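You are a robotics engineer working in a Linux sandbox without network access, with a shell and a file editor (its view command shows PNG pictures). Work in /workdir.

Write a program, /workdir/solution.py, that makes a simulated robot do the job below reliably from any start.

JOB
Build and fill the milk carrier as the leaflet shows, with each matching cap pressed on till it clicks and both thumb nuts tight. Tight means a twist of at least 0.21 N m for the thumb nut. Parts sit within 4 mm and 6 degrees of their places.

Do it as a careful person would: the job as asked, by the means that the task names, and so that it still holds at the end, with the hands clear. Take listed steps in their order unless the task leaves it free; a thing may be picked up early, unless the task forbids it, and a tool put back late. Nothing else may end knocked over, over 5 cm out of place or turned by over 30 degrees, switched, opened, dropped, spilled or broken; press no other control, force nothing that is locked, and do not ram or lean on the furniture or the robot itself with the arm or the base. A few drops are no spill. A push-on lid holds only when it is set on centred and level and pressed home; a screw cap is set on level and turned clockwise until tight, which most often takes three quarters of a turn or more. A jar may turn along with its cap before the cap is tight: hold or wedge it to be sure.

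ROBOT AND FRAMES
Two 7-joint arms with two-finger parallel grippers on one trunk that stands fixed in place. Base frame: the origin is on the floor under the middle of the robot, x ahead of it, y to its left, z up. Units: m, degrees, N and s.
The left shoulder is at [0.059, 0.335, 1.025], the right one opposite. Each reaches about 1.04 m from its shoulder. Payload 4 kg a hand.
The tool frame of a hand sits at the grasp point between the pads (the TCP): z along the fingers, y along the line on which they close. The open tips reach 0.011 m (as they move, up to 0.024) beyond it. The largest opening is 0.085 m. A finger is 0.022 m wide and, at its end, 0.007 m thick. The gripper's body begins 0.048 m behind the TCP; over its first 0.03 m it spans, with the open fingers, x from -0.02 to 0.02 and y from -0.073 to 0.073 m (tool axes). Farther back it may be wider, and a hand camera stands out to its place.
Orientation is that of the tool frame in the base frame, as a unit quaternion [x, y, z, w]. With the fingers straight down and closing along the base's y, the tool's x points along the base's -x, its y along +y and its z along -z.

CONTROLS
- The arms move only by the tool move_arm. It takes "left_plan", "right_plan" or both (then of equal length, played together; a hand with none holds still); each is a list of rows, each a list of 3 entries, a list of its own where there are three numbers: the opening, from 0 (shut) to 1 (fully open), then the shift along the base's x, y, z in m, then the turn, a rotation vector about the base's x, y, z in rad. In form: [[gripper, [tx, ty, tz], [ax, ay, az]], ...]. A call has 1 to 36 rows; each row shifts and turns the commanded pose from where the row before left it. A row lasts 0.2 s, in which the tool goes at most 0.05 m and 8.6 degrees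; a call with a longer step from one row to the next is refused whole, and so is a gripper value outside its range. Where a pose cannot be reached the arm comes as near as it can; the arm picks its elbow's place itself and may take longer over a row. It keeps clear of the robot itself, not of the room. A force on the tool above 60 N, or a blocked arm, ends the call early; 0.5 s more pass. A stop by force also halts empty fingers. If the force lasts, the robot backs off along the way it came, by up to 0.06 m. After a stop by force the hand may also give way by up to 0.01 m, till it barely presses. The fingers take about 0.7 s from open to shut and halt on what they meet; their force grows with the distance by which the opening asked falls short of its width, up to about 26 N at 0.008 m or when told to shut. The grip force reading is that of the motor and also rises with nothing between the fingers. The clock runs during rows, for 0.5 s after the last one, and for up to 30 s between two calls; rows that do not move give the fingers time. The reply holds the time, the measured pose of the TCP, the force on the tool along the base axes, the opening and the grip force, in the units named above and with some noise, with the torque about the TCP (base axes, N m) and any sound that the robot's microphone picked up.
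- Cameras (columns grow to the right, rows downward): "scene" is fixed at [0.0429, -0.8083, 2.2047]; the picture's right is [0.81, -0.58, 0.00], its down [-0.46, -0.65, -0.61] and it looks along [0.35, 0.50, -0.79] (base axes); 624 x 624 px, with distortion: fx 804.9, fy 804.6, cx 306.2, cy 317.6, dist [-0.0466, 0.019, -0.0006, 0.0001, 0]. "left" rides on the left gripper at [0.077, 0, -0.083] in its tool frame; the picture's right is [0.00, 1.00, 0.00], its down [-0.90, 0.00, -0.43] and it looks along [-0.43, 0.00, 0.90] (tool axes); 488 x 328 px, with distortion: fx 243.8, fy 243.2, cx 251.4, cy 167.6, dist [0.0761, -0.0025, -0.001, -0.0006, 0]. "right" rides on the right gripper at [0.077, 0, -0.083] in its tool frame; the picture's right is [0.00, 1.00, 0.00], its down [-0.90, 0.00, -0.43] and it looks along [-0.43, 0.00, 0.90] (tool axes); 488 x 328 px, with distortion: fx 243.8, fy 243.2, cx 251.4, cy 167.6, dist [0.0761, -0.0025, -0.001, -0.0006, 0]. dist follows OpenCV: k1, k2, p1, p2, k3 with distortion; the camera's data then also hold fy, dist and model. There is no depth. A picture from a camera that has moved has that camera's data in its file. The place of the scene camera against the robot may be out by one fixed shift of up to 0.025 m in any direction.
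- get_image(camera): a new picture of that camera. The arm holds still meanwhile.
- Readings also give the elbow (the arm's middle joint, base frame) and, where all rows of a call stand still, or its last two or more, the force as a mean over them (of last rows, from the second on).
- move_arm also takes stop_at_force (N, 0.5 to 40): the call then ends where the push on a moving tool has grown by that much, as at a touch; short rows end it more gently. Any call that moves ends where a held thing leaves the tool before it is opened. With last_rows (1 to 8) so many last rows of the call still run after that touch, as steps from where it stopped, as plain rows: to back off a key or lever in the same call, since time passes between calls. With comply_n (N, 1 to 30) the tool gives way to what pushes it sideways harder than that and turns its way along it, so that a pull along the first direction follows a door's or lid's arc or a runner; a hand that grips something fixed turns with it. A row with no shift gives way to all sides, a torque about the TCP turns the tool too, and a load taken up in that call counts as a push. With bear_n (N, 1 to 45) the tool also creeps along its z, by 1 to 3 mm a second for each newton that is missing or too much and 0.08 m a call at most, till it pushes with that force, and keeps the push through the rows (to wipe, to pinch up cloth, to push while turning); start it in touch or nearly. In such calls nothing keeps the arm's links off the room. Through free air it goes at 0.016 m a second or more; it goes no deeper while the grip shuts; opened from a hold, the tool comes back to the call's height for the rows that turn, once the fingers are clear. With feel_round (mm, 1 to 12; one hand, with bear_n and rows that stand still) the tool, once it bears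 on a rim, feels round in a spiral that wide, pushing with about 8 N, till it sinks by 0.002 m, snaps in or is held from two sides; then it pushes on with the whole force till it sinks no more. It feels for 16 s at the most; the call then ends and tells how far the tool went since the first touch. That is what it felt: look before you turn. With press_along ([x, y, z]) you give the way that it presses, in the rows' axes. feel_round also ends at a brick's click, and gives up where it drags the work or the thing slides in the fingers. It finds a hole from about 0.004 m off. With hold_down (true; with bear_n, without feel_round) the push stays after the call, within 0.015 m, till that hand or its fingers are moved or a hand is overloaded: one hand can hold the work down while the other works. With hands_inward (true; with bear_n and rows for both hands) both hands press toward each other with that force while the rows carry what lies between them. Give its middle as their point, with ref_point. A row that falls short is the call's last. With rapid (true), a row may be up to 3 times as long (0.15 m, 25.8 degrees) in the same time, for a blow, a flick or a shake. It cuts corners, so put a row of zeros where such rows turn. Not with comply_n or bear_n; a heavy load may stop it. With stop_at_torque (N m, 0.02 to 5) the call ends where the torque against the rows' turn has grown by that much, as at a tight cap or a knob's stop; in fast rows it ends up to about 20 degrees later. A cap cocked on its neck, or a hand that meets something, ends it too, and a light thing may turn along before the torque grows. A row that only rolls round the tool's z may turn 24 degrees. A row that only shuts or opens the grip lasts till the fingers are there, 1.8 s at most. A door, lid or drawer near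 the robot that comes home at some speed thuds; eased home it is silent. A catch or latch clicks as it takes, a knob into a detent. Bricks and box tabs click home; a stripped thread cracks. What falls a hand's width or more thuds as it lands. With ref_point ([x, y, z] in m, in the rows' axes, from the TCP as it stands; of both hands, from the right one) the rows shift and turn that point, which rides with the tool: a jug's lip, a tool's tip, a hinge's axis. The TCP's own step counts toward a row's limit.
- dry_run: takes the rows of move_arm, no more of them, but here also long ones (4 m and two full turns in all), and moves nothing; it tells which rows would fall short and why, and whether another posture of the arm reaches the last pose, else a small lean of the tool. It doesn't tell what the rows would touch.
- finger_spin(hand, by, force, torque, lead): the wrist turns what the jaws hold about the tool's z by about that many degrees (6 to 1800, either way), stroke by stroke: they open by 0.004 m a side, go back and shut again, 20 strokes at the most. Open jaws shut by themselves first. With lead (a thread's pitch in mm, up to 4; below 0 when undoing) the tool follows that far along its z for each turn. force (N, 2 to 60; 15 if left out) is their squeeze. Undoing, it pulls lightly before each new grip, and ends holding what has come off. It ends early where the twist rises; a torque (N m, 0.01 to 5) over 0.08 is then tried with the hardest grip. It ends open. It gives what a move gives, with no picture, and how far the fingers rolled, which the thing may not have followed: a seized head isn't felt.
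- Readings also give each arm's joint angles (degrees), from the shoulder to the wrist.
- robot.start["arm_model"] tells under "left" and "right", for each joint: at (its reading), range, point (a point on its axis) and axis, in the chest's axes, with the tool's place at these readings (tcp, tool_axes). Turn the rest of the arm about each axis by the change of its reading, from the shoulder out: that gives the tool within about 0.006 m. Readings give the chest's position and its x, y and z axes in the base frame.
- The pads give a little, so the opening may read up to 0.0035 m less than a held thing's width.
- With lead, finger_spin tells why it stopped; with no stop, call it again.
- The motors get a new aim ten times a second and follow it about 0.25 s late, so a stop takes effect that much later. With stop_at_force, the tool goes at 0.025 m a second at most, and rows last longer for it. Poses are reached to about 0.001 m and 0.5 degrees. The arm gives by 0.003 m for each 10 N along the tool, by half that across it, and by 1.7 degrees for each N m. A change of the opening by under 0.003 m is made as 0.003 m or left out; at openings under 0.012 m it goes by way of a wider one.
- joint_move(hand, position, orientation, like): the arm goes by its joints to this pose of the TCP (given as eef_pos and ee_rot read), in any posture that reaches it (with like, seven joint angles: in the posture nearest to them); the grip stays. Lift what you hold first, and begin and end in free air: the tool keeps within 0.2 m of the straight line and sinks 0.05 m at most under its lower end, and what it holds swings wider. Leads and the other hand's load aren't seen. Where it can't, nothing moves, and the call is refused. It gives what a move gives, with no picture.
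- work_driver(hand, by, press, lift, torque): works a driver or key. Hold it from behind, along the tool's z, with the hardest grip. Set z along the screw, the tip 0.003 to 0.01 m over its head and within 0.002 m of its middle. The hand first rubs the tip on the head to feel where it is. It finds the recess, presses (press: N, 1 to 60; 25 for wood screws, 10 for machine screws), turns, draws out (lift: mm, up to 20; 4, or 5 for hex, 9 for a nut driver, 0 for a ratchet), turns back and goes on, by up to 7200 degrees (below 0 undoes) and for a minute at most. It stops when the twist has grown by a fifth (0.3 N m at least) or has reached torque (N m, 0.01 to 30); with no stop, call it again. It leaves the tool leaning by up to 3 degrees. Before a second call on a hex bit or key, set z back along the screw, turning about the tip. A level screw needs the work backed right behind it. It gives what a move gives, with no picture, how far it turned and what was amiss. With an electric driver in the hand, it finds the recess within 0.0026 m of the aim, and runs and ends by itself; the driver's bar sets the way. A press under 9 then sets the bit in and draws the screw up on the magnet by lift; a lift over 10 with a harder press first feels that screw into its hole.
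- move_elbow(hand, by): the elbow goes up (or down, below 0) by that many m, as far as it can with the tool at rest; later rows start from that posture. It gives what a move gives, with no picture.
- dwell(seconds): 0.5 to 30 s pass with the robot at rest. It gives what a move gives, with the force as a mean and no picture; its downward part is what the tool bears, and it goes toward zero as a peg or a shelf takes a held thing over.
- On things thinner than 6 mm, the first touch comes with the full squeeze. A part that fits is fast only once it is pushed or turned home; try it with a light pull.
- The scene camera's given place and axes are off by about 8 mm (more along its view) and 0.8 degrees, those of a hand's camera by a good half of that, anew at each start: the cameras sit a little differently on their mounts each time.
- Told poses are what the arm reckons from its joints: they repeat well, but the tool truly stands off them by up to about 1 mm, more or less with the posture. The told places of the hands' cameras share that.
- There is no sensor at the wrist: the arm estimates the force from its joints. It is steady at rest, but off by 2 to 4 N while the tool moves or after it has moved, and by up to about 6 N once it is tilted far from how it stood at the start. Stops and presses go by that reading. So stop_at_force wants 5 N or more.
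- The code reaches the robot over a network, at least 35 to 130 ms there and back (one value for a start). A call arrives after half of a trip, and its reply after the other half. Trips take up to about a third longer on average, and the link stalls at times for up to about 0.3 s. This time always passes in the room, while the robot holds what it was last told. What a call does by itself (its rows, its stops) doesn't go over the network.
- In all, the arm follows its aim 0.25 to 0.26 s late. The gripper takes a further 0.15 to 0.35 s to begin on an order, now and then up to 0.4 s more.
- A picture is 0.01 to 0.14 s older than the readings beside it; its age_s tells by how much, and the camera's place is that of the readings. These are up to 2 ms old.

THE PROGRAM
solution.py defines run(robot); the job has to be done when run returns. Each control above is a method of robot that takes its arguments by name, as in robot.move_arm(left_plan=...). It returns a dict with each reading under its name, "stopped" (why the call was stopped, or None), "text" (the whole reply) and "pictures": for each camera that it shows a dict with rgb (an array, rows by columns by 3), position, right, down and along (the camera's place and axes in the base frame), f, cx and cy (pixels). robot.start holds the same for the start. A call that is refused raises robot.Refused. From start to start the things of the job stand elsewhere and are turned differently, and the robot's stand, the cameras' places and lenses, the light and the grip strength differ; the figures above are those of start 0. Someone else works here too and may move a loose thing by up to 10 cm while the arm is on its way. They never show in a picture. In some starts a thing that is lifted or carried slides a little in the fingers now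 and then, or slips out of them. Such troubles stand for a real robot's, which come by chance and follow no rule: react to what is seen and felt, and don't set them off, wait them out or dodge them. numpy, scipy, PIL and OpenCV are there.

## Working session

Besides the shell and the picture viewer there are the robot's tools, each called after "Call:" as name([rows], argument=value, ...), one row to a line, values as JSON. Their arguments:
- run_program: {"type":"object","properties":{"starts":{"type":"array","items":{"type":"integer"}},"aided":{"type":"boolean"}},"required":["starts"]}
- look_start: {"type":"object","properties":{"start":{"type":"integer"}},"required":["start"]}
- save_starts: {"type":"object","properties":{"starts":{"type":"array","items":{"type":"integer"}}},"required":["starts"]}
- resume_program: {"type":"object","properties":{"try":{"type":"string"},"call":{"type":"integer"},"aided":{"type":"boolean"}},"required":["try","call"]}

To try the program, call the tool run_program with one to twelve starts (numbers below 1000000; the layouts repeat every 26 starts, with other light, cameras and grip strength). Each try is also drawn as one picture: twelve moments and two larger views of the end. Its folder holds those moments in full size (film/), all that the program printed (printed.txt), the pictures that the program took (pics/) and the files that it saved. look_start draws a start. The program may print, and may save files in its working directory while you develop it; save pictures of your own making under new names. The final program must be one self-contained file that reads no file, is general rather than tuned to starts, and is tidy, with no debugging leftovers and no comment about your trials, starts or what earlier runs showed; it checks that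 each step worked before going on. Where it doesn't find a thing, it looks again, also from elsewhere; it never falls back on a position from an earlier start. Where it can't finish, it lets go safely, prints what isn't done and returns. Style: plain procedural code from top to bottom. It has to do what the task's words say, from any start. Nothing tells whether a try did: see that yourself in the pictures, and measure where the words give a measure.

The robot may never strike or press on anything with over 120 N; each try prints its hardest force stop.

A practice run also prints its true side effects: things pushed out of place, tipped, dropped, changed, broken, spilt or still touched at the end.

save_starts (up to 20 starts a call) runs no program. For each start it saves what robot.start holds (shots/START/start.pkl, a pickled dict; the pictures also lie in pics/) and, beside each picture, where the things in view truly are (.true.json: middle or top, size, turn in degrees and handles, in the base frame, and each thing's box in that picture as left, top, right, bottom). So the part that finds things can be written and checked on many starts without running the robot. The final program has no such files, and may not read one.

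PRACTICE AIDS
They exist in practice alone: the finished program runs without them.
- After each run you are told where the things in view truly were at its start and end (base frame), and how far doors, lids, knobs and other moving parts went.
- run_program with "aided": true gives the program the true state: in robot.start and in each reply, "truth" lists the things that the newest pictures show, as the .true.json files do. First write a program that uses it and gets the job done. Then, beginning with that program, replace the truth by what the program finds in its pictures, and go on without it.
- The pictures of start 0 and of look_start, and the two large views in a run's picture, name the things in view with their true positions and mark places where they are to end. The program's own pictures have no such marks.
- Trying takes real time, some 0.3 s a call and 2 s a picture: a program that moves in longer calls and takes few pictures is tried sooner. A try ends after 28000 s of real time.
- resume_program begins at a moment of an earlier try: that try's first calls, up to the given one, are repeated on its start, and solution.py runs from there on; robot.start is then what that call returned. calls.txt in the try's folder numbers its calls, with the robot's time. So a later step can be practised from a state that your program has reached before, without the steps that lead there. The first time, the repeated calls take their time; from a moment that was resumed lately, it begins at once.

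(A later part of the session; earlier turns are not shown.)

```bash
cd /workdir && wc -l src/*.py && cat src/a_base.py
```

```text
   336 src/a_base.py
   238 src/b_models.py
   331 src/c_vision.py
   260 src/c_wvision2.py
   320 src/d_plan.py
   318 src/e_look.py
   433 src/f_handle.py
   252 src/g_build.py
  2488 total
"""Build the milk carrier, fill it, cap the bottles and screw the handle on.

Things are modelled as boxes and edges. Colours find them, their edges give their exact
places, and every move is checked against the boxes before it is made.
Lengths are in metres and angles in radians. A "frame" is a 4 x 4 pose. A "pose" of a hand is
(x, y, z, twist, lean about x, lean about y), where twist is the heading of its camera side.
"""
import itertools
from collections import namedtuple

import cv2
import numpy as np
from scipy.optimize import least_squares
from scipy.sparse import csr_matrix
from scipy.sparse.csgraph import dijkstra
from scipy.spatial import cKDTree
from scipy.spatial.transform import Rotation

DEG = np.pi / 180
TABLE = 0.74
SIDES = ("left", "right")
DOWN = np.diag([1.0, -1.0, -1.0])
UP = np.array([0, 0, 1.0, 0, 0, 0])
NOTHING = np.zeros((0, 4, 4))
WIDEST = 0.085
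WRIST, UPPER_ARM, FOREARM = 0.3097, 0.4208, 0.3143
CAMERA_AT = np.array([0.077, 0.0, -0.083])
CAMERA_AXES = np.array([[0, 1, 0], [-0.9027, 0, -0.4303], [-0.4303, 0, 0.9027]]).T

DICE = np.random.default_rng(1)
STATE = {}   # the robot and its last reply
HANDS = {}   # for each hand: shoulder, aim, opening, camera mount, what it holds and how
THINGS = {}  # for each thing found: its kind and its frame


class Trouble(Exception):
    """A step could not be done."""


class Blocked(Trouble):
    """There is no clear way to a pose."""


class Dropped(Trouble):
    """A thing has left the fingers; the arguments are its name and the hand."""


# ---------------------------------------------------------------- geometry

def frame(x=0.0, y=0.0, z=0.0, yaw=0.0, tilt=(0.0, 0.0)):
    result = np.eye(4)
    result[:3, :3] = cv2.Rodrigues(np.array([0.0, 0.0, yaw]))[0] @ cv2.Rodrigues(np.array([*tilt, 0.0], float))[0]
    result[:3, 3] = x, y, z
    return result


def random_frames(places):
    result = np.tile(np.eye(4), (len(places), 1, 1))
    result[:, :3, :3], result[:, :3, 3] = Rotation.from_quat(DICE.normal(size=(len(places), 4))).as_matrix(), places
    return result


def placed(where, points):
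    return np.asarray(points) @ where[:3, :3].T + where[:3, 3]


def yaw_of(where):
    return np.arctan2(where[1, 0], where[0, 0])


def wrapped(angle, period=2 * np.pi):
    return (angle + period / 2) % period - period / 2


def unit(vectors):
    return vectors / (np.linalg.norm(vectors, axis=-1, keepdims=True) + 1e-12)


def box(x0, x1, y0, y1, z0, z1):
    """A box as a matrix whose columns are its three half axes and its middle."""
    result = np.diag([abs(x1 - x0) / 2, abs(y1 - y0) / 2, abs(z1 - z0) / 2, 1.0])
    result[:3, 3] = (x0 + x1) / 2, (y0 + y1) / 2, (z0 + z1) / 2
    return result


def beam(start, end, across):
    """A box from start to end with the half axis `across` and a third one of across[3]."""
    result = np.eye(4)
    along = (np.array(end) - start) / 2
    result[:3] = np.column_stack([along, across[:3], unit(np.cross(along, across[:3])) * across[3], along + start])
    return result


def cylinder(radius, z0, z1):
    return [frame(yaw=k * 45 * DEG) @ box(-0.96 * radius, 0.96 * radius, -0.4 * radius, 0.4 * radius, z0, z1)
            for k in range(4)]


def gaps(moving, fixed, far=0.03):
    """For each set of boxes in `moving`, its least distance from the `fixed` boxes, up to `far`."""
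    result = np.full(len(moving), far)
    if not len(fixed):
        return result
    apart = np.abs(moving[:, :, None, :3, 3] - fixed[:, :3, 3])
    apart -= np.abs(moving[:, :, None, :3, :3]).sum(-1) + np.abs(fixed[:, :3, :3]).sum(-1)
    k, i, j = np.nonzero(apart.max(-1) < far)
    a, b = moving[k, i, :3], fixed[j, :3]
    rows_a, rows_b = a[:, :, :3].transpose(0, 2, 1), b[:, :, :3].transpose(0, 2, 1)
    crossed = np.cross(unit(rows_a)[:, :, None], unit(rows_b)[:, None]).reshape(-1, 9, 3)
    axes = unit(np.concatenate([rows_a, rows_b, crossed + 1e-9], 1))
    gap = np.abs(axes @ (a - b)[:, :, 3:])[..., 0] - np.abs(axes @ a[:, :, :3]).sum(2) - np.abs(axes @ b[:, :, :3]).sum(2)
    np.minimum.at(result, k, gap.max(1))
    return result


def clear_of(points, boxes):
    """How far each point lies outside all the boxes."""
    result = np.ones(len(points))
    for each in boxes:
        result = np.minimum(result, (np.abs((points - each[:3, 3]) @ unit(each[:3, :3].T).T) - np.linalg.norm(each[:3, :3], axis=0)).max(1))
    return result


def lowest_of(boxes):
    return (boxes[..., 2, 3] - np.abs(boxes[..., 2, :3]).sum(-1)).min(-1)


def hidden(eye, points, boxes, slack=0.0015):
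    """Which points a box hides from the eye."""
    if not len(boxes):
        return np.zeros(len(points), bool)
    inverse = np.linalg.inv(boxes)
    start = inverse[:, :3, :3] @ eye + inverse[:, :3, 3]
    step = np.einsum("bij,pj->pbi", inverse[:, :3, :3], points - eye) + 1e-12
    near, far = (-np.sign(step) - start) / step, (np.sign(step) - start) / step
    through = np.minimum(far.min(2), 1) - np.maximum(near.max(2), 0)
    return through.max(1) * np.linalg.norm(points - eye, axis=1) > slack


# ---------------------------------------------------------------- the hands

def tip_of(opening):
    """How far the finger tips reach beyond the TCP."""
    return np.sqrt(0.0602 ** 2 - (opening / 2 - 0.0047) ** 2) - 0.0358


def hand_boxes(opening):
    tip, half, swing = tip_of(opening), opening / 2, 0.8 * (1 - opening / WIDEST) - 0.119
    boxes = [box(-0.02, 0.02, -0.045, 0.045, -0.08, -0.048), box(-0.0375, 0.0375, -0.044, 0.044, -0.14, -0.075),
             box(-0.056, -0.03, -0.025, 0.025, -0.118, -0.08), box(0.03, 0.1, -0.016, 0.016, -0.118, -0.08),
             box(-0.047, 0.083, -0.047, 0.047, -0.175, -0.133), box(-0.046, 0.046, -0.046, 0.046, -0.36, -0.175)]
    for s in (-1, 1):
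        knuckle = np.array([0, s * (0.0306 + 0.0317 * np.cos(swing)), -0.083 + 0.0317 * np.sin(swing)])
        boxes += [box(-0.011, 0.011, s * half, s * (half + 0.008), tip - 0.038, tip),
                  box(-0.009, 0.009, s * half, s * (half + 0.0145), tip - 0.038, tip - 0.008),
                  box(-0.0195, 0.0195, s * (half + 0.001), s * (half + 0.031), tip - 0.06, tip - 0.038),
                  beam([0, s * (half + 0.025), tip - 0.048], knuckle, [0.0195, 0, 0, 0.0075]),
                  box(-0.0195, 0.0195, s * 0.03, knuckle[1] + s * 0.0075, -0.095, knuckle[2] + 0.007)]
    return np.array(boxes)


def frames_of(poses):
    poses = np.atleast_2d(poses)
    result = np.tile(np.eye(4), (len(poses), 1, 1))
    turn = Rotation.from_rotvec(poses[:, 3:4] * [0, 0, 1]) * Rotation.from_rotvec(poses[:, [4, 5, 5]] * [1, 1, 0])
    result[:, :3, :3] = turn.as_matrix() @ DOWN
    result[:, :3, 3] = poses[:, :3]
    return result


def frame_of(pose):
    return frames_of(pose)[0]


def azimuth(side, point):
    away = np.asarray(point)[..., :2] - HANDS[side]["shoulder"][:2]
    return np.arctan2(away[..., 1], away[..., 0])


def poses_of(side, frames, twist_near=None):
    """The poses for tool frames, with the twist that keeps the last joint nearest to its middle."""
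    frames = np.reshape(frames, (-1, 4, 4))
    turn = Rotation.from_matrix(frames[:, :3, :3] @ DOWN)
    near = azimuth(side, frames[:, :3, 3] - WRIST * frames[:, :3, 2]) if twist_near is None else twist_near
    twist = near + wrapped(2 * np.arctan2(*turn.as_quat().T[2:]) - near)
    lean = (Rotation.from_rotvec(-twist[:, None] * [0, 0, 1]) * turn).as_rotvec()
    return np.column_stack([frames[:, :3, 3], twist, lean[:, :2]])


def pose_of(side, where, twist_near=None):
    return poses_of(side, where, twist_near)[0]


def other(side):
    return SIDES[side == "left"]


def parking(side):
    heading = HANDS[side]["heading"]
    return np.array([*(HANDS[side]["shoulder"][:2] + 0.41 * np.array([np.cos(heading), np.sin(heading)])), 1.04, heading, 0, 0])


def limits(side, poses):
    """With the elbow on top, the margins of the wrist's distance from the shoulder and from the parked hand, of the upper arm's rise and of the wrist's bend and roll."""
    poses = np.atleast_2d(poses)
    frames = frames_of(poses)
    across, along = frames[:, :3, 0], frames[:, :3, 2]
    wrist = frames[:, :3, 3] - WRIST * along
    line = wrist - HANDS[side]["shoulder"]
    distance = np.linalg.norm(line, axis=1)
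    line = unit(line)
    cosine = np.clip((distance ** 2 + FOREARM ** 2 - UPPER_ARM ** 2) / (2 * distance * FOREARM), -1, 1)[:, None]
    forearm = cosine * line - np.sqrt(1 - cosine ** 2) * unit([0, 0, 1] - line * line[:, 2:])
    bend = np.arccos(np.clip((forearm * along).sum(1), -1, 1))
    rough = poses[:, 3] - azimuth(side, wrist)
    roll = rough + wrapped(np.arctan2((np.cross(across, forearm) * along).sum(1), (across * forearm).sum(1)) - rough)
    upper = distance[:, None] * line - FOREARM * forearm
    rise = np.arctan2(upper[:, 2], (upper[:, :2] * unit(line[:, :2])).sum(1))
    parked = np.linalg.norm(wrist[:, :2] - parking(other(side))[:2], axis=1)
    return np.array([0.727 - distance, distance - 0.35, parked - 0.24, 0.2 * (83 * DEG - rise),
                     0.2 * (113 * DEG - bend), 0.2 * (bend - 18 * DEG), 0.2 * (167 * DEG - np.abs(roll))])


def reach(side, poses):
    """How far inside the arm's easy reach the poses lie; below zero they lie outside it."""
    return limits(side, poses).min(0)


def between(poses, step=0.045, turn=8 * DEG):
    """The poses after the first one, with as many put between them as the steps need."""
    result = []
    for a, b in zip(poses[:-1], poses[1:]):
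        count = int(max(1, np.ceil(np.linalg.norm((b - a)[:3]) / step - 1e-6), np.ceil(np.linalg.norm((b - a)[3:]) / turn - 1e-6)))
        while count > 1 and turned(np.linspace(a, b, count + 1)).max() > turn:
            count += 1
        result.extend(np.linspace(a, b, count + 1)[1:])
    return np.array(result)


def gone(poses):
    """The length of the way up to each pose, with turns counted as the way of a point on a part's rim."""
    return np.concatenate([[0], np.cumsum(np.linalg.norm(np.diff(poses, axis=0) * [1, 1, 1, 0.15, 0.15, 0.15], axis=1))])


def evenly(poses, step):
    """Poses at even steps along the way through these, after the first one, starting and ending gently."""
    way = gone(poses)
    times = np.linspace(0, 1, int(way[-1] / step) + 4)
    speeds = np.minimum(np.minimum(times[1:], 1 - times[:-1]) * len(times), 3)
    return np.column_stack([np.interp(np.cumsum(speeds) / speeds.sum() * way[-1], way, values) for values in np.transpose(poses)])


def turns(poses):
    axes = frames_of(poses)[:, :3, :3]
    return Rotation.from_matrix(axes[1:] @ axes[:-1].transpose(0, 2, 1)).as_rotvec()


def turned(poses):
    return np.linalg.norm(turns(poses), axis=1)


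def tool(side):
    """The tool frame as the arm last read it."""
    reply = STATE["reply"]
    result = np.eye(4)
    result[:3, :3] = Rotation.from_quat(reply[side + "_ee_rot"]).as_matrix()
    result[:3, 3] = reply[side + "_eef_pos"]
    return result


def reading(side, name):
    return np.array(STATE["reply"][side + "_" + name], float)


def read_pose(side):
    roll = HANDS[side]["roll sign"] * reading(side, "joint angles")[6] * DEG
    where = tool(side)
    return pose_of(side, where, azimuth(side, where[:3, 3] - WRIST * where[:3, 2]) + roll)


def begin(robot):
    STATE.clear()
    THINGS.clear()
    STATE.update(robot=robot, reply=robot.start, clicks=0, misses=0)
    chest = np.array(robot.start["chest axes"], float)
    for side in SIDES:
        model = robot.start["arm_model"][side]
        HANDS[side] = {"shoulder": robot.start["chest position"] + np.array(model["point"][1]) @ chest,
                       "roll sign": -np.sign(np.dot(model["axis"][6], model["tool_axes"][2])),
                       "opening": WIDEST, "mount": np.zeros(6), "holds": None, "hold": None, "grip": np.eye(4)}
        HANDS[side]["aim"] = read_pose(side)
        HANDS[side]["heading"] = azimuth(side, HANDS[side]["aim"])


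def rows_for(side, path):
    """The arm takes rows to four decimals, so they are rounded in such a way that the errors don't add up."""
    grip = float(np.clip(HANDS[side]["opening"] / WIDEST, 0, 1))
    sums = np.hstack([path[:, :3], np.cumsum(np.vstack([np.zeros(3), turns(path)]), axis=0)])
    return [[grip, row[:3], row[3:]] for row in np.diff(sums.round(4), axis=0).round(4).tolist()]


def take_reply(reply):
    STATE["reply"] = reply
    STATE["clicks"] += "snap" in str(reply.get("heard"))
    for side, hand in HANDS.items():
        if hand["holds"]:
            THINGS[hand["holds"]]["at"] = tool(side) @ hand["grip"]
    return reply


def play(paths, **options):
    """Lead each hand along its path of poses. Returns why the arms were stopped, or None."""
    plans = {side: rows_for(side, path) for side, path in paths.items()}
    for first in range(0, max(map(len, plans.values())), 36):
        stopped = take_reply(STATE["robot"].move_arm(**{side + "_plan": rows[first:first + 36] for side, rows in plans.items()}, **options))["stopped"]
        if stopped:
            break
    for side, path in paths.items():
        error = pose_of(side, tool(side), path[-1, 3]) - path[-1]
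        if not stopped and "bear_n" not in options and (np.abs(error).max() > 0.04 or np.linalg.norm(error[:3]) > 0.007):
            stopped = "fell short"
        if stopped and "row's line" in stopped:
            line = np.vstack([path[0], between(path, 0.0002, 0.2 * DEG)])
            HANDS[side]["aim"] = line[np.argmin(np.linalg.norm((line - path[-1] - error) * [1, 1, 1, 0.03, 0.03, 0.03], axis=1))]
        else:
            HANDS[side]["aim"] = read_pose(side) if stopped or "bear_n" in options else path[-1]
    return stopped


def move(side, *poses, step=0.045, turn=8 * DEG, rest=0, opening=None, **options):
    """Go through the poses in straight lines and rest for some rows. Returns why the arm was stopped, or None."""
    hand = HANDS[side]
    if opening is not None:
        hand["opening"] = opening
    path = np.array([hand["aim"], *between([hand["aim"], *poses], step, turn)])
    return play({side: np.concatenate([path, np.tile(path[-1], (rest if poses else max(rest, 1), 1))])}, **options)
```

```bash
cd /workdir && cat src/b_models.py src/d_plan.py
```

```text
# ---------------------------------------------------------------- the things

# Each colour is a range of log(red / green), log(green / blue) and log brightness, against the table's grey.
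COLOURS = {"grey": (-0.07, 0.07, -0.09, 0.09, -1.0, 0.55), "white": (-0.13, 0.12, -0.2, 0.15, 0.08, 9),
           "wood": (0.1, 0.36, 0.2, 0.5, -0.9, 9), "brown": (0.18, 0.45, 0.05, 0.3, -1.2, 0.3),
           "red": (0.42, 9, -0.15, 0.42, -1.6, 9), "green": (-9, -0.2, 0.12, 9, -1.2, 9),
           "olive": (-0.3, -0.03, 0.1, 0.5, -1.3, 0.5), "blue": (-9, -0.22, -9, -0.1, -1.2, 9),
           "yellow": (-0.1, 0.42, 0.55, 9, -0.6, 9), "cream": (-0.15, 0.3, 0.25, 9, 0.35, 9),
           "brass": (0, 0.5, 0.62, 9, -1.4, 9), "dark": (-9, 9, -9, 9, -9, -0.35), "dull": (-0.1, 0.1, -0.12, 0.16, -1.2, 0.6)}


def colours(*names):
    return sum(2 ** list(COLOURS).index(name) for name in names)


def circle(radius, x=0.0, y=0.0, count=24):
    angles = np.arange(count) * 2 * np.pi / count
    return np.column_stack([x + radius * np.cos(angles), y + radius * np.sin(angles)])


def oblong(half_x, half_y, x=0.0, y=0.0, corner=0.0):
    cut = [(half_x, half_y - corner), (half_x - corner, half_y)] if corner else [(half_x, half_y)]
    half = np.array(cut + [(-a, b) for a, b in cut[::-1]])
    return np.vstack([half, -half]) + [x, y]


def prism(outline, low, high, upright=False, ends=(0, 1), sides=True, spacing=0.004, shortest=0.0):
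    """Points on the edges of a prism over a counter-clockwise outline; an upright one lies in the x-z plane.

    Each row holds the point, the edge's direction, the normals of its two faces and their widths.
    """
    outline = np.column_stack([outline, np.zeros(len(outline))])
    steps = np.roll(outline, -1, 0) - outline
    lengths, up = np.linalg.norm(steps, axis=1), np.array([0, 0, 1.0])
    normals = np.cross(unit(steps), up)
    lines = []
    for i, start in enumerate(outline):
        if lengths[i] > shortest:
            lines += [(start + up * (low, high)[end], steps[i], up * (2 * end - 1), normals[i],
                       np.ptp(outline @ normals[i]), high - low) for end in ends]
        if sides:
            lines.append((start + up * low, up * (high - low), normals[i - 1], normals[i], lengths[i - 1], lengths[i]))
    rows = []
    for start, step, first, second, *widths in lines:
        count = max(1, int(np.linalg.norm(step) / spacing))
        rows += [[*(start + step * (k + 0.5) / count), *unit(step), *first, *second, *widths] for k in range(count)]
    rows = np.array(rows)
    if upright:
        rows[:, :12] = (rows[:, :12].reshape(-1, 4, 3)[:, :, [0, 2, 1]] * [1, -1, 1]).reshape(-1, 12)
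    return rows


def ring(radius, height, count=12):
    return prism(circle(radius, count=count), height - 0.005, height, ends=(1,), sides=False)


def probes(*groups):
    """Points with the colours expected there, from (colours, points in plan, height).

    Colours below zero are ones that must not be there. Each group counts alike. The first point is the key one.
    On round things, x points to the camera.
    """
    return np.array([[x, y, z, tint, 1 / len(plan) / len(groups)] for tint, plan, z in groups for x, y in plan])


def kind(boxes, edges, samples=None, height=TABLE, symmetry=0):
    """`height` is that of its frame on the table, `symmetry` the turn after which it looks the same, 0 for round things."""
    edges = np.vstack(edges)
    return {"boxes": np.array(boxes), "edges": edges, "probes": samples, "height": height, "symmetry": symmetry,
            "radius": np.linalg.norm(edges[:, :2], axis=1).max()}


def cross_edges(places, y0, y1, z, count):
    """Short edges across a board at these places on each side of its middle, closely sampled so that they weigh against its long ones."""
    return np.array([[s * x, y, z, 0, 1, 0, 0, 0, 1, 0, 0, -1, 1, 1]
                     for x in places for s in (-1, 1) for y in np.linspace(y0 + 0.0015, y1 - 0.0015, count)])


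def board(length, thickness, height, slots=(), top=()):
    """A plain board, with slots given as (left, right, mouth, end) and with the places of the short edges across its top."""
    edges = [prism(oblong(length / 2, thickness / 2), 0, height), cross_edges([length / 2, *top], -thickness / 2, thickness / 2, height, 9)]
    for left, right, mouth, end in slots:
        slot = prism(oblong((right - left) / 2, abs(end - mouth) / 2, (left + right) / 2, (mouth + end) / 2)[::-1], -thickness / 2, thickness / 2, True, sides=False, spacing=0.002)
        edges[0] = edges[0][(np.abs(edges[0][:, 2] - mouth) > 1e-4) | (edges[0][:, 0] < left) | (edges[0][:, 0] > right)]
        edges.append(slot[np.abs(slot[:, 2] - mouth) > 0.003])
    return kind([box(-length / 2, length / 2, -thickness / 2, thickness / 2, 0, height)], edges, symmetry=np.pi)


def end_board():
    boxes = [box(-0.083, 0.083, -0.005, 0.005, 0, 0.079), box(-0.0242, 0.0242, -0.005, 0.005, 0.079, 0.16)]
    half = [(0.083, 0), (0.083, 0.079), (0.0242, 0.166)]
    edges = [prism(half + [(-x, z) for x, z in half[::-1]], -0.005, 0.005, True)]
    edges[0] = edges[0][(edges[0][:, 2] < 0.162) | (np.abs(edges[0][:, 0]) > 0.011)]
    for s in (-1, 1):
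        boxes += [beam([s * 0.0623, 0, 0.065], [s * 0.0038, 0, 0.152], [0, 0.005, 0, 0.025]),
                  box(s * 0.01, s * 0.0242, -0.005, 0.005, 0.16, 0.166), box(s * 0.0285, s * 0.0515, -0.005, 0.005, -0.012, 0),
                  box(s * 0.0075, s * 0.063, 0.005, 0.011, 0, 0.071), box(s * 0.075, s * 0.083, 0.005, 0.011, 0, 0.071)]
        edges.append(prism(oblong(0.0277, 0.003, s * 0.0353, 0.008), 0, 0.071, ends=(1,), sides=False, shortest=0.01))
    edges += [cross_edges([x], -0.005, 0.005, z, 7) for x, z in ((0.01, 0.1603), (0.0101, 0.1633), (0.0242, 0.165), (0.083, 0.0783))]
    edges += [cross_edges([0.0831], -0.005, 0.011, 0.0005, 9), cross_edges([0.008, 0.063, 0.0757, 0.0815], 0.006, 0.011, 0.071, 4)]
    return kind(boxes, edges, height=TABLE + 0.012, symmetry=2 * np.pi)


def bore(radius, low, high, count=8):
    """The rims of a round hole, as far as they can be seen from its two ends."""
    return prism(circle(radius, count=count)[::-1], low, high, sides=False)


def disc(radius, tint, boxes, edges):
    return kind(boxes, edges, probes((tint, circle(0.65 * radius, count=8), 0.016), (colours("dull"), circle(radius + 0.016, count=12), 0.007)))


def patch(places, heights, depth):
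    return list(itertools.product(places, (-depth, depth), heights))


def pad_strips():
    """The light strips on the sides of the shut pads, with x toward the wrist and z toward the camera."""
    edges = np.vstack([prism(oblong(0.017, 0.0025, -0.0037, s * 0.00323), 0, 0.011, ends=(1,), sides=False, spacing=0.0015) for s in (-1, 1)])
    edges[:, 9:] = 0, 0, -1, 1, 1
    return kind([box(-0.024, 0.01, -0.005, 0.005, 0, 0.001)], [edges], symmetry=np.pi)


GREY, WHITE, WOOD, BLUE, OLIVE = map(colours, ("grey", "white", "wood", "blue", "olive"))
PAINT = colours("red", "green")
MORTISES = [(x, y) for x in (-0.04, 0.04) for y in (-0.091, 0.091)]
ROD, ROD_TOP = 0.108, 0.193
SHEET, PADS = frame(tilt=(0, 30 * DEG)), frame(tilt=(0, 90 * DEG))
KINDS = {
    "floor": kind([box(-0.088, 0.088, -0.124, 0.124, -0.016, 0)]
                  + [box(-0.003, 0.003, y - 0.003, y + 0.003, 0, ROD_TOP) for y in (-ROD, ROD)],
                  [prism(oblong(0.088, 0.124, corner=0.01), -0.016, 0, ends=(1,), sides=False, shortest=0.02, spacing=0.005)]
                  + [prism(oblong(0.0125, 0.0056, *at)[::-1], -0.016, 0, ends=(1,), sides=False) for at in MORTISES],
                  probes((WOOD, np.vstack([[0, 0], oblong(0.078, 0.114, corner=0.05), oblong(0.078, 0.114)]), 0),
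                         (-WOOD, oblong(0.1, 0.136, corner=0.05), -0.008), (colours("dark"), MORTISES, 0)),
                  TABLE + 0.016, np.pi),
    "rack": kind([box(-0.1, 0.1, -0.089, 0.182, 0, 0.018)],
                 [prism(oblong(0.1, 0.1355, y=0.0465), 0, 0.018, ends=(1,), sides=False, spacing=0.006)],
                 probes((colours("wood", "brown"), [(0, 0)] + [(x, y) for x in (-0.02, 0.02) for y in (0.11, 0.158)], 0.06),
                        (OLIVE, [(x, y) for x in (0, -0.07, 0.07) for y in (0.036, 0.07)], 0.07),
                        (WOOD, [(x, y) for x in (-0.092, 0.092) for y in (-0.08, -0.04, 0.02, 0.06)], 0.02),
                        (GREY, [(x, y) for x in (-0.118, 0.118) for y in (-0.07, 0, 0.06)] + [(-0.06, -0.1), (0.06, -0.1)], 0.01)),
                 symmetry=2 * np.pi),
    "table": kind([box(-0.4, 0.8, 0, 0.2, 0, 1.0), box(0, 0.8, -1.2, 0, -0.05, -0.001)],
                  [prism([(0, 0), (0, -0.8), (0.001, -0.001), (0.5, 0)], -0.001, 0, ends=(1,), sides=False, spacing=0.012)],
                  probes((GREY, [(0.025, -0.025), (0.15, -0.025), (0.3, -0.025), (0.45, -0.025)], 0),
                         (GREY, [(0.015, -0.1 * k) for k in range(1, 9)], 0),
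                         (-GREY, [(0.1 * k, 0.012) for k in range(5)], 0),
                         (-GREY, [(-0.015, -0.1 * k) for k in range(1, 9)], 0)), symmetry=2 * np.pi),
    "leaflet": kind([SHEET @ box(0, 0.004, -0.21, 0.21, 0, 0.3)],
                    [prism([(0, 0.21), (0, -0.21), (0.001, -0.21), (0.001, 0.21)], 0, 0.001, ends=(1,), sides=False, shortest=0.1, spacing=0.008)],
                    probes((WHITE, [(0.007, 0.05 * k) for k in (0, -4, -3, -2, -1, 1, 2, 3, 4)], 0.012),
                           (GREY, [(-0.012, 0.05 * k) for k in range(-4, 5)], 0),
                           (WHITE, [(0.03, -0.203), (0.03, 0.203)], 0.052), (GREY, [(0.02, -0.225), (0.02, 0.225)], 0.035)),
                    symmetry=2 * np.pi),
    "pads": pad_strips(),
    "end board": end_board(),
    "long divider": board(0.171, 0.012, 0.06, [(x - 0.0035, x + 0.0035, 0.06, 0.03) for x in (-0.018, 0.018)], (0.013, 0.023)),
    "side board": board(0.171, 0.008, 0.07),
    "short divider": board(0.128, 0.006, 0.06, [(-0.0065, 0.0065, 0, 0.03)]),
    "block": kind([box(-0.026, 0.026, -0.0115, 0.0115, 0, 0.098), box(-0.006, 0.006, -0.006, 0.006, 0.098, 0.104)],
                  [prism(circle(0.004, count=16) + np.repeat(oblong(0.0228, 0.0087), 4, 0), 0.001, 0.099, ends=()),
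                   prism(oblong(0.0267, 0.0126, corner=0.003), 0.001, 0.099, sides=False, spacing=0.002, shortest=0.01), ring(0.0085, 0.104, 20)],
                  probes((BLUE, np.vstack([[0, 0], oblong(0.02, 0.007)]), 0.04), (BLUE, oblong(0.02, 0.007), 0.099), (WHITE, [(0, 0)], 0.104),
                         (-BLUE, oblong(0.036, 0.022, corner=0.015), 0.11)), symmetry=np.pi),
    "bottle": kind(cylinder(0.027, 0, 0.1) + cylinder(0.022, 0.1, 0.116) + cylinder(0.0165, 0.116, 0.14),
                   [ring(0.0166, 0.1396, 36), prism(circle(0.0271), 0.043, 0.084, spacing=0.006), prism(circle(0.0268), 0.001, 0.04, ends=(0,), sides=False)],
                   probes((PAINT, [(0.026, 0), (0.023, -0.013), (0.023, 0.013)], 0.052), (PAINT, [(0.026, 0), (0.017, -0.019), (0.017, 0.019)], 0.075),
                          (-PAINT, [(0.027, 0)], 0.015), (-PAINT, [(0.025, 0), (0, -0.034), (0, 0.034)], 0.1),
                          (WHITE | GREY, circle(0.012, count=6), 0.14), (WHITE, circle(0.012, count=6), 0.14))),
    "cap": disc(0.02, PAINT, cylinder(0.02, 0, 0.016), [prism(circle(0.02), 0, 0.016), bore(0.0175, 0, 0.014, 24)[::2]]),
    "nut": disc(0.014, colours("yellow", "cream"), cylinder(0.014, 0.006, 0.016) + cylinder(0.007, 0, 0.006),
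                [prism(circle(0.014), 0.006, 0.016), prism(circle(0.007, count=16), 0, 0.006, ends=(0,)), bore(0.0035, 0, 0.016)]),
    "bar": kind([box(-0.12, 0.12, -0.0085, 0.0085, 0, 0.016)],
                [prism(oblong(0.12, 0.0085), 0, 0.016)] + [bore(0.004, 0, 0.016, 16) + np.eye(14)[0] * x for x in (-ROD, ROD)],
                probes((colours("brown"), [(0.023 * k, 0) for k in (0, -5, -4, -3, -2, -1, 1, 2, 3, 4, 5)], 0.014),
                       (colours("dull"), [(x, y) for x in (-0.09, 0, 0.09) for y in (-0.022, 0.022)], 0.008),
                       (colours("dull"), [(-0.132, 0), (0.132, 0)], 0.008)), symmetry=np.pi),
}
# For each part, colours (below zero: ones that must not show) and points at its skin that have them. The lettering tells which way up a side board is.
DYES = {"end board": [(-GREY, patch((-0.06, 0, 0.06), (0.01, 0.04, 0.08), 0.005) + patch((0,), (0.115, 0.15), 0.005))],
        "long divider": [(-GREY, patch((-0.08, -0.04, 0, 0.04, 0.08), (0.005, 0.055), 0.005))],
        "side board": [(OLIVE, patch((-0.08, -0.04, 0, 0.04, 0.08), (0.005, 0.065), 0.003)), (-OLIVE, patch(np.arange(-5.5, 6) / 100, (0.029,), 0.004))],
        "short divider": [(-GREY, patch((-0.058, -0.02, 0.02, 0.058), (0.005, 0.055), 0.002))],
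        "bar": [(-GREY, patch(np.linspace(-0.115, 0.115, 9), (0.003, 0.013), 0.005))],
        "block": [(BLUE, patch((-0.022, 0.022), (0.004, 0.035, 0.065, 0.096), 0.009)), (-BLUE, patch((-0.004, 0.004), (0.102,), 0.004))],
        "bottle": [(PAINT, [(x, y, z) for x, y in circle(0.026, count=12) for z in (0.048, 0.079)])],
        "cap": [(PAINT, [(x, y, z) for x, y in circle(0.017, count=8) for z in (0.003, 0.013)])],
        "nut": [(colours("yellow", "cream", "brass"), [(x, y, z) for x, y in circle(0.0115, count=8) for z in (0.008, 0.014)])]}
# The boards in the rack: name, kind and the place of each one's foot.
RACK = [("short divider 1", "short divider", -0.068, 0.005), ("short divider 2", "short divider", -0.036, 0.005),
        ("long divider", "long divider", 0.0, 0.005), ("side board 1", "side board", 0.036, 0.005),
        ("side board 2", "side board", 0.07, 0.005), ("end board 1", "end board", 0.11, 0.018), ("end board 2", "end board", 0.158, 0.018)]
PLAIN = ("long divider", "side board", "short divider", "bar")
LOOSE = {"block": 2, "bottle": 4, "bar": 1, "cap": 4, "nut": 2}


def add_thing(name, of_kind, where, on=None):
    THINGS[name] = {"kind": of_kind, "at": where, "on": on, "doubts": 0}


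def named(of_kind):
    return sorted(name for name, thing in THINGS.items() if thing["kind"] == of_kind)


def members(name):
    """A thing and the parts that it carries, as the rack and the floor do."""
    return [name] + [part for part, thing in THINGS.items() if thing["on"] == name]


def loose_things():
    held = [hand["holds"] for hand in HANDS.values()]
    return [name for name, thing in THINGS.items() if thing["kind"] in LOOSE and not thing["on"] and name not in held]


def is_astray(name):
    """Whether a part is neither in the rack or the carrier nor upright on the table."""
    where = THINGS[name]["at"]
    return not THINGS[name]["on"] and (where[2, 2] < 0.998 or where[2, 3] > model_of(name)["height"] + 0.003)


def set_frame(name, where):
    shift = where @ np.linalg.inv(THINGS[name]["at"])
    for part in members(name):
        THINGS[part]["at"] = shift @ THINGS[part]["at"]


def model_of(name):
    return KINDS[THINGS[name]["kind"]]


def boxes_of(names):
    return np.concatenate([NOTHING] + [THINGS[name]["at"] @ model_of(name)["boxes"] for name in names])
< truncated lines 235-313 >
...l):
    """The corners of a way to the goal: up above the loose things, across and down again."""
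    start, outline, fixed = HANDS[side]["aim"], outline_of(side), obstacles(side)
    corners = np.array([start, (start + goal) / 2, goal])
    if np.linalg.norm((goal - start)[:2]) < 0.04 or lowest(corners, outline).min() > CRUISE:
        if not strain(side, [start, goal], outline, fixed).any():
            return [goal]
    best, least = None, np.inf
    for height in CRUISE + np.array([0, 0.045, 0.075, 0.11, 0.15]):
        via = corners
        for _ in range(2):
            via = np.array([within_reach(side, pose + UP * max(0, height - low)) for pose, low in zip(via, lowest(via, outline))])
        cost = strain(side, [start, *via, goal], outline, fixed).sum()
        if cost < least:
            best, least = via, cost
        if cost == 0:
            break
    for _ in range(400):
        if least == 0:
            break
        via = best + DICE.normal(size=(3, 6)) * [0.02, 0.02, 0.02, 0.15, 0.06, 0.06] * DICE.choice([0, 0, 0.3, 1, 2.5], (3, 1))
        cost = strain(side, [start, *via, goal], outline, fixed).sum() + np.maximum(CRUISE - 0.005 - lowest(via[1], outline)[0], 0)
        if cost < least:
            best, least = via, cost
    if strain(side, [start, *best, goal], outline, fixed).max() > 0.004:
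        raise Blocked("no clear way for the " + side + " hand")
    return [*best, goal]


def lowered(poses, outline, fixed, needed):
    """The poses at the least heights at which they have the room needed, and how far that is above their heights over the bare table."""
    poses = poses + UP * (TABLE + needed - lowest(poses, outline))[:, None]
    blocked, rise = np.flatnonzero(room(poses, outline, fixed) < needed), np.zeros(len(poses))
    rise[blocked] = 0.32
    for step in 0.32 / 2 ** np.arange(1, 7):
        rise[blocked] -= step * (room(poses[blocked] + UP * (rise[blocked, None] - step), outline, fixed) >= needed[blocked])
    return poses + UP * rise[:, None], rise


def hazard(places, rise):
    """How badly a thing would fare if it slipped there: worse from high up, worse on top of others, worst near the table's edge."""
    inside = placed(np.linalg.inv(THINGS["table"]["at"]), places)[:, 0]
    return 1 + 4 * (rise > 0) + rise / 0.04 + (np.maximum(0.11 - inside, 0) / 0.022) ** 2


def cheapest(places, costs, first, last):
    """The numbers of the nodes on the cheapest way through a grid with these places and costs per length; None if there is none."""
    number = np.arange(costs.size).reshape(costs.shape)
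    pairs = [(number[1:], number[:-1]), (number[:, 1:], number[:, :-1]), (number[1:, 1:], number[:-1, :-1]), (number[1:, :-1], number[:-1, 1:])]
    a, b = (np.concatenate([pair[k].ravel() for pair in pairs]) for k in (0, 1))
    weights = np.linalg.norm(places[a] - places[b], axis=1) * (costs.flat[a] + costs.flat[b])
    before = dijkstra(csr_matrix((weights + 1e-9, (a, b)), (costs.size,) * 2), False, last, True)[1]
    nodes = [first]
    while nodes[-1] not in (last, -9999):
        nodes.append(before[nodes[-1]])
    return nodes if nodes[-1] == last else None


def low_route(side, goal):
    """Poses that lead a loaded hand to the goal as low as is clear, and where it can over the open table; None if there are none."""
    start, outline, fixed = HANDS[side]["aim"], outline_of(side), obstacles(side)
    across = np.array([*unit(np.cross(UP[:3], (goal - start)[:3])), 0, 0, 0])
    grid = np.vstack([start, between([start, goal], 0.02, 6 * DEG)])[:, None] + np.arange(-12, 13)[:, None] * 0.02 * across
    poses, ends = grid.reshape(-1, 6), np.array([start, goal])
    away = np.linalg.norm((poses[:, None] - ends) * [1, 1, 0, 0.1, 0.1, 0.1], axis=2)
    poses, rise = lowered(poses, outline, fixed, np.minimum((room(ends, outline, fixed) - 0.001 + 0.3 * away).min(1), MARGIN))
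    costs = hazard((frames_of(poses) @ HANDS[side]["grip"])[:, :3, 3], rise) + np.maximum(0.01 - reach(side, poses), 0) * 1000
    nodes = cheapest(poses[:, :3], np.where(rise < 0.32, costs, np.inf).reshape(grid.shape[:2]), 12, len(poses) - 13)
    if nodes is None:
        return None
    path = np.vstack([start, poses[nodes], goal])
    path[2:-2, :2] = (path[1:-3, :2] + 2 * path[2:-2, :2] + path[3:-1, :2]) / 4
    way = gone(path * [1, 1, 0, 1, 1, 1])
    path[1:-1, 2] = (path[:, 2] - 5 * np.maximum(np.abs(way[1:-1, None] - way) - 0.015, 0)).max(1)
    path[2:-2] = [pose if reach(side, pose)[0] > 0.002 else within_reach(side, pose, 0.003) for pose in path[2:-2]]
    return path if strain(side, path, outline, fixed).max() < 0.006 else None


def tips_at(where, lean, opening):
    """The tool frame with the finger tips at this frame's origin, pointing down and leaning toward its x."""
    return where @ frame(tilt=(0, -lean)) @ np.diag([1.0, -1, -1, 1]) @ frame(z=-tip_of(opening))


def grips_of(hold, leans=None):
    """Tool frames in the thing's own frame, and how awkward each is."""
    frames, costs = [], []
    for turn, place, lean in itertools.product(hold.turns, hold.places, np.array(hold.leans if leans is None else leans) * DEG):
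        tips = hold.height + (0.011 if hold.height < 0.01 else 0.004) * abs(np.sin(lean))
        frames.append(tips_at(hold.face @ frame(place, 0, tips, turn * DEG), lean, hold.width))
        costs.append(0.006 * abs(lean - 5 * DEG) + 0.04 * abs(place) + 0.003 * (turn == 90) + hold.cost)
    return np.array(frames), np.array(costs) + DICE.normal(size=len(costs)) * 0.001 * min(STATE["misses"], 3)


def odd_holds(of_kind):
    """Holds from all sides and at several depths on the parts by which a thing can be pinched."""
    holds, leans, heart = [], np.arange(-45, 46, 15), KINDS[of_kind]["boxes"][:, :3, 3].mean(0)
    for (part, axis), quarter in itertools.product(PINCHES[of_kind], range(4)):
        face = {"x": frame(yaw=90 * DEG), "y": frame(), "z": frame(tilt=(90 * DEG, 0))}[axis] @ frame(tilt=(0, quarter * 90 * DEG))
        long, half, high = np.abs(face[:3, :3].T @ part[:3, :3]).sum(1)
        face[:3, 3] = part[:3, 3] - high * face[:3, 2]
        depths = [depth for depth in (0.024, 0.012, 2 * high - 0.002, 2 * high - 0.0035) if depth <= min(0.024, 2 * high + 0.007)]
        places = np.linspace(0.006 - long, long - 0.006, 2 * int(np.ceil(long / 0.022)) + 1) if long > 0.016 else [0]
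        for depth, place, turn in itertools.product(depths, places, (0, 180)):
            cost = 0.002 + 0.04 * np.linalg.norm(part[:3, 3] - heart) + 0.00003 / min(depth, 2 * high)
            hold = Hold(2 * half, min(0.004, WIDEST / 2 - half), 2 * high - depth, [place], leans[np.abs(leans) < (20 if depth < 0.011 else 50)], [turn], 0.02, face, cost)
            clear = gaps(grips_of(hold)[0][:, None] @ hand_boxes(hold.width + 0.004), KINDS[of_kind]["boxes"]) > 0.0012
            holds += [hold._replace(leans=hold.leans[clear])] * int(clear.any())
    return holds


def turns_of(of_kind):
    """The turns about the upright after which a thing looks the same."""
    step = KINDS[of_kind]["symmetry"] or 15 * DEG
    return np.array([frame(yaw=yaw) for yaw in np.arange(0, 2 * np.pi - 0.01, step)])


def backed(where, distance):
    """Tool frames drawn back along their fingers."""
    return where @ frame(z=-distance)


def rate(side, hold, paths, release, fixed):
    """How well a hand can follow each path of tool frames with the thing, and open and draw back at its frame number `release`."""
    width, spare = hold[:2]
    shape = paths.shape[:-3]
    paths = paths.reshape(-1, *paths.shape[-3:])
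    frames = np.concatenate([paths, paths[:, [release]], backed(paths[:, [release]], 0.02), backed(paths[:, [release]], HOVER)], 1)
    poses = poses_of(side, frames).reshape(len(paths), -1, 6)
    inside = reach(side, poses.reshape(-1, 6)).reshape(len(paths), -1).min(1) - (np.ptp(poses[..., 3], axis=1) > np.pi)
    merit, good = np.full(len(paths), -np.inf), np.flatnonzero(inside > 0)
    if len(good):
        free = np.minimum(room(poses[good, :-3].reshape(-1, 6), hand_boxes(width), fixed, 0.01).reshape(len(good), -1).min(1),
                          room(poses[good, -3:].reshape(-1, 6), hand_boxes(width + 2 * spare), fixed, 0.01).reshape(len(good), -1).min(1))
        roll = np.abs(poses[good, 0, 3] - azimuth(side, poses[good, 0]))
        merit[good] = np.where(free > 0.0015, np.minimum(free, 0.007) + 0.25 * np.minimum(inside[good], 0.02) - 0.0006 * roll, -np.inf)
    return merit.reshape(shape)


def plan(of_kind, where, ways, fixed, leans=None, holds=None):
    """The best hand and grip to take a thing and lead it along one of the ways (lists of its frames); None if there is none."""
    same, best = turns_of(of_kind), None
    ways = np.concatenate([np.array(way) @ same[:, None] for way in ways])
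    for side, hold in itertools.product(STATE["sides"], holds or HOLDS[of_kind]):
        grips, costs = grips_of(hold, leans)
        starts = np.array([where, frame(z=hold.lift) @ where]) @ same[:, None]
        taking = rate(side, hold, starts @ grips[:, None, None], 0, fixed)
        useful = np.flatnonzero(np.isfinite(taking.max(1)))
        if len(useful):
            giving = rate(side, hold, ways @ grips[useful, None, None], -1, fixed)
            merit = taking[useful].max(1) + giving.max(1) - costs[useful]
            i = np.argmax(merit)
            if merit[i] > (best["merit"] if best else -np.inf):
                turn = same[np.argmax(taking[useful[i]])]
                best = {"merit": merit[i], "side": side, "hold": hold, "grip": turn @ grips[useful[i]],
                        "way": ways[np.argmax(giving[i])] @ np.linalg.inv(turn)}
    return best


def grasps(of_kind, where, fixed, holds, sides):
    """The grips by which these hands can take a thing there or leave it there, best first; with no place given, all of them."""
    found = []
    for side, hold in itertools.product(sides, holds):
        grips, costs = grips_of(hold)
        grips = turns_of(of_kind)[:, None] @ grips
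        ease = np.zeros(grips.shape[:2]) if where is None else rate(side, hold, np.array([where, frame(z=hold.lift) @ where]) @ grips[:, :, None], 0, fixed)
        found += [{"merit": ease[i, j] - costs[j], "side": side, "hold": hold, "grip": grips[i, j]} for i, j in np.argwhere(np.isfinite(ease))]
    return sorted(found, key=lambda grasp: -grasp["merit"])


def swept_by(grasp):
    """The boxes that a hand fills as it comes wide open to a thing in the other hand, shuts on it and leaves it, in the thing's frame."""
    shut, wide = hand_boxes(grasp["hold"].width), hand_boxes(opened_for(grasp["hold"]))
    return grasp["grip"] @ np.concatenate([shut, wide, frame(z=-HOVER / 2) @ wide, frame(z=-HOVER) @ wide])


def opened_for(hold):
    return min(hold.width + 0.02, WIDEST)


def meeting_costs(frames, giver, taker, start):
    """How awkward and how hazardous it is to pass a thing at each of the frames; infinite where the arms can't."""
    wrists = {grasp["side"]: backed(frames @ grasp["grip"], WRIST)[:, :3, 3] for grasp in (giver, taker)}
    good = ((wrists["left"] - wrists["right"])[:, 1] > 0.28) & (np.minimum(*wrists.values()) > [0.25, -9, TABLE + 0.06]).all(1)
    costs = hazard(frames[:, :3, 3], 2 * (frames[:, 2, 3] - TABLE))
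    for grasp, first, weight in ((giver, pose_of(giver["side"], start @ giver["grip"]), 10), (taker, parking(taker["side"]), 3)):
        poses, drawn = (poses_of(grasp["side"], backed(frames @ grasp["grip"], distance)) for distance in (0, HOVER))
        inside = np.minimum(reach(grasp["side"], poses), reach(grasp["side"], drawn))
        good &= inside > 0.025
        costs += weight * np.linalg.norm((poses - first) * [1, 1, 1, 0.15, 0.15, 0.15], axis=1) - 60 * np.minimum(inside, 0.06)
    return np.where(good, costs, np.inf)


def meeting_place(giver, taker, start, fixed):
    """A frame for a thing, low over the table and not far from its start, at which both hands can hold it; None if there is none."""
    frames = random_frames(DICE.uniform([0.4, -0.5, TABLE + 0.05], [0.85, 0.5, TABLE + 0.32], (40000, 3)))
    boxes = np.concatenate([swept_by(giver), swept_by(taker)])
    for spread in (0.03, 0.02, 0.02, 0.01, 0):
        costs = meeting_costs(frames, giver, taker, start)
        clear = (where for where in frames[np.argsort(costs)[:min(np.isfinite(costs).sum(), 400)]] if gaps((where @ boxes)[None], fixed)[0] > 0.025)
        best = list(itertools.islice(clear, 6))
        if not best or not spread:
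            return best[0] if best else None
        frames = np.array(best + [moved(where, DICE.normal(size=6) * spread * np.repeat([1, 5], 3)) for where in best * 50])


def plan_passes(giver, start, stages, fixed):
    """Grips, one from each stage, by which a held thing is passed from hand to hand, each with the frame at which the hands meet; None if there are none."""
    if not stages:
        return []
    takers = [taker for taker in stages[0] if taker["side"] != giver["side"]]
    takers = [takers[i] for i in sorted(DICE.permutation(len(takers))[:600])]
    takers = (taker for taker in takers if gaps(swept_by(taker)[None], swept_by(giver), 0.003)[0] > 0.0025)
    for taker in itertools.islice(takers, 0, 12, 4):
        meeting = meeting_place(giver, taker, start, fixed)
        rest = None if meeting is None else plan_passes(taker, meeting, stages[1:], fixed)
        if rest is not None:
            return [dict(taker, meeting=meeting), *rest]
    return None


def plan_seating(of_kind, where, seats, floor, fixed):
    """A plan that brings a part to one of the seats. A nut needs an upright hand, to be turned."""
    ways = [floor @ np.array(way) for seat in seats for way in ways_to(of_kind, seat)]
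    return plan(of_kind, where, ways, fixed, (0,) if of_kind == "nut" else None)


def ways_to(of_kind, seat):
    """The ways by which a part goes to its seat, as frames on the carrier's floor."""
    if of_kind == "end board":
        return [[seat @ frame(0, 0.02, 0.055), seat @ frame(z=0.028), seat]]
    if of_kind in ("long divider", "side board"):
        inward = frame(-0.45 * seat[0, 3], 0, 0.1)
        return [[inward @ seat @ frame(yaw=yaw), seat @ frame(z=0.094), seat] for yaw in (-28 * DEG, 28 * DEG)]
    return [[seat @ frame(z={"cap": 0.055, "bar": 0.05, "nut": 0.028}.get(of_kind, 0.094)), seat]]


BOTTLE_SEATS = [(x, y, "red" if x * y > 0 else "green") for x in (-0.0355, 0.0355) for y in (0.0505, -0.0505)]
SEATS = {"end board": [frame(0, -0.091), frame(0, 0.091, yaw=np.pi)],
         "long divider": [frame(yaw=90 * DEG)],
         "side board": [frame(x, yaw=90 * DEG) for x in (0.069, -0.069)],
         "short divider": [frame(0, y) for y in (-0.018, 0.018)],
         "block": [frame(x) for x in (0.0355, -0.0355)],
         "bottle": [frame(x, y) for x, y, _ in BOTTLE_SEATS],
         "cap": [frame(x, y, 0.128) for x, y, _ in BOTTLE_SEATS],
         "bar": [frame(z=0.16, yaw=90 * DEG)],
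         "nut": [frame(0, y, 0.1815) for y in (-ROD, ROD)]}
```

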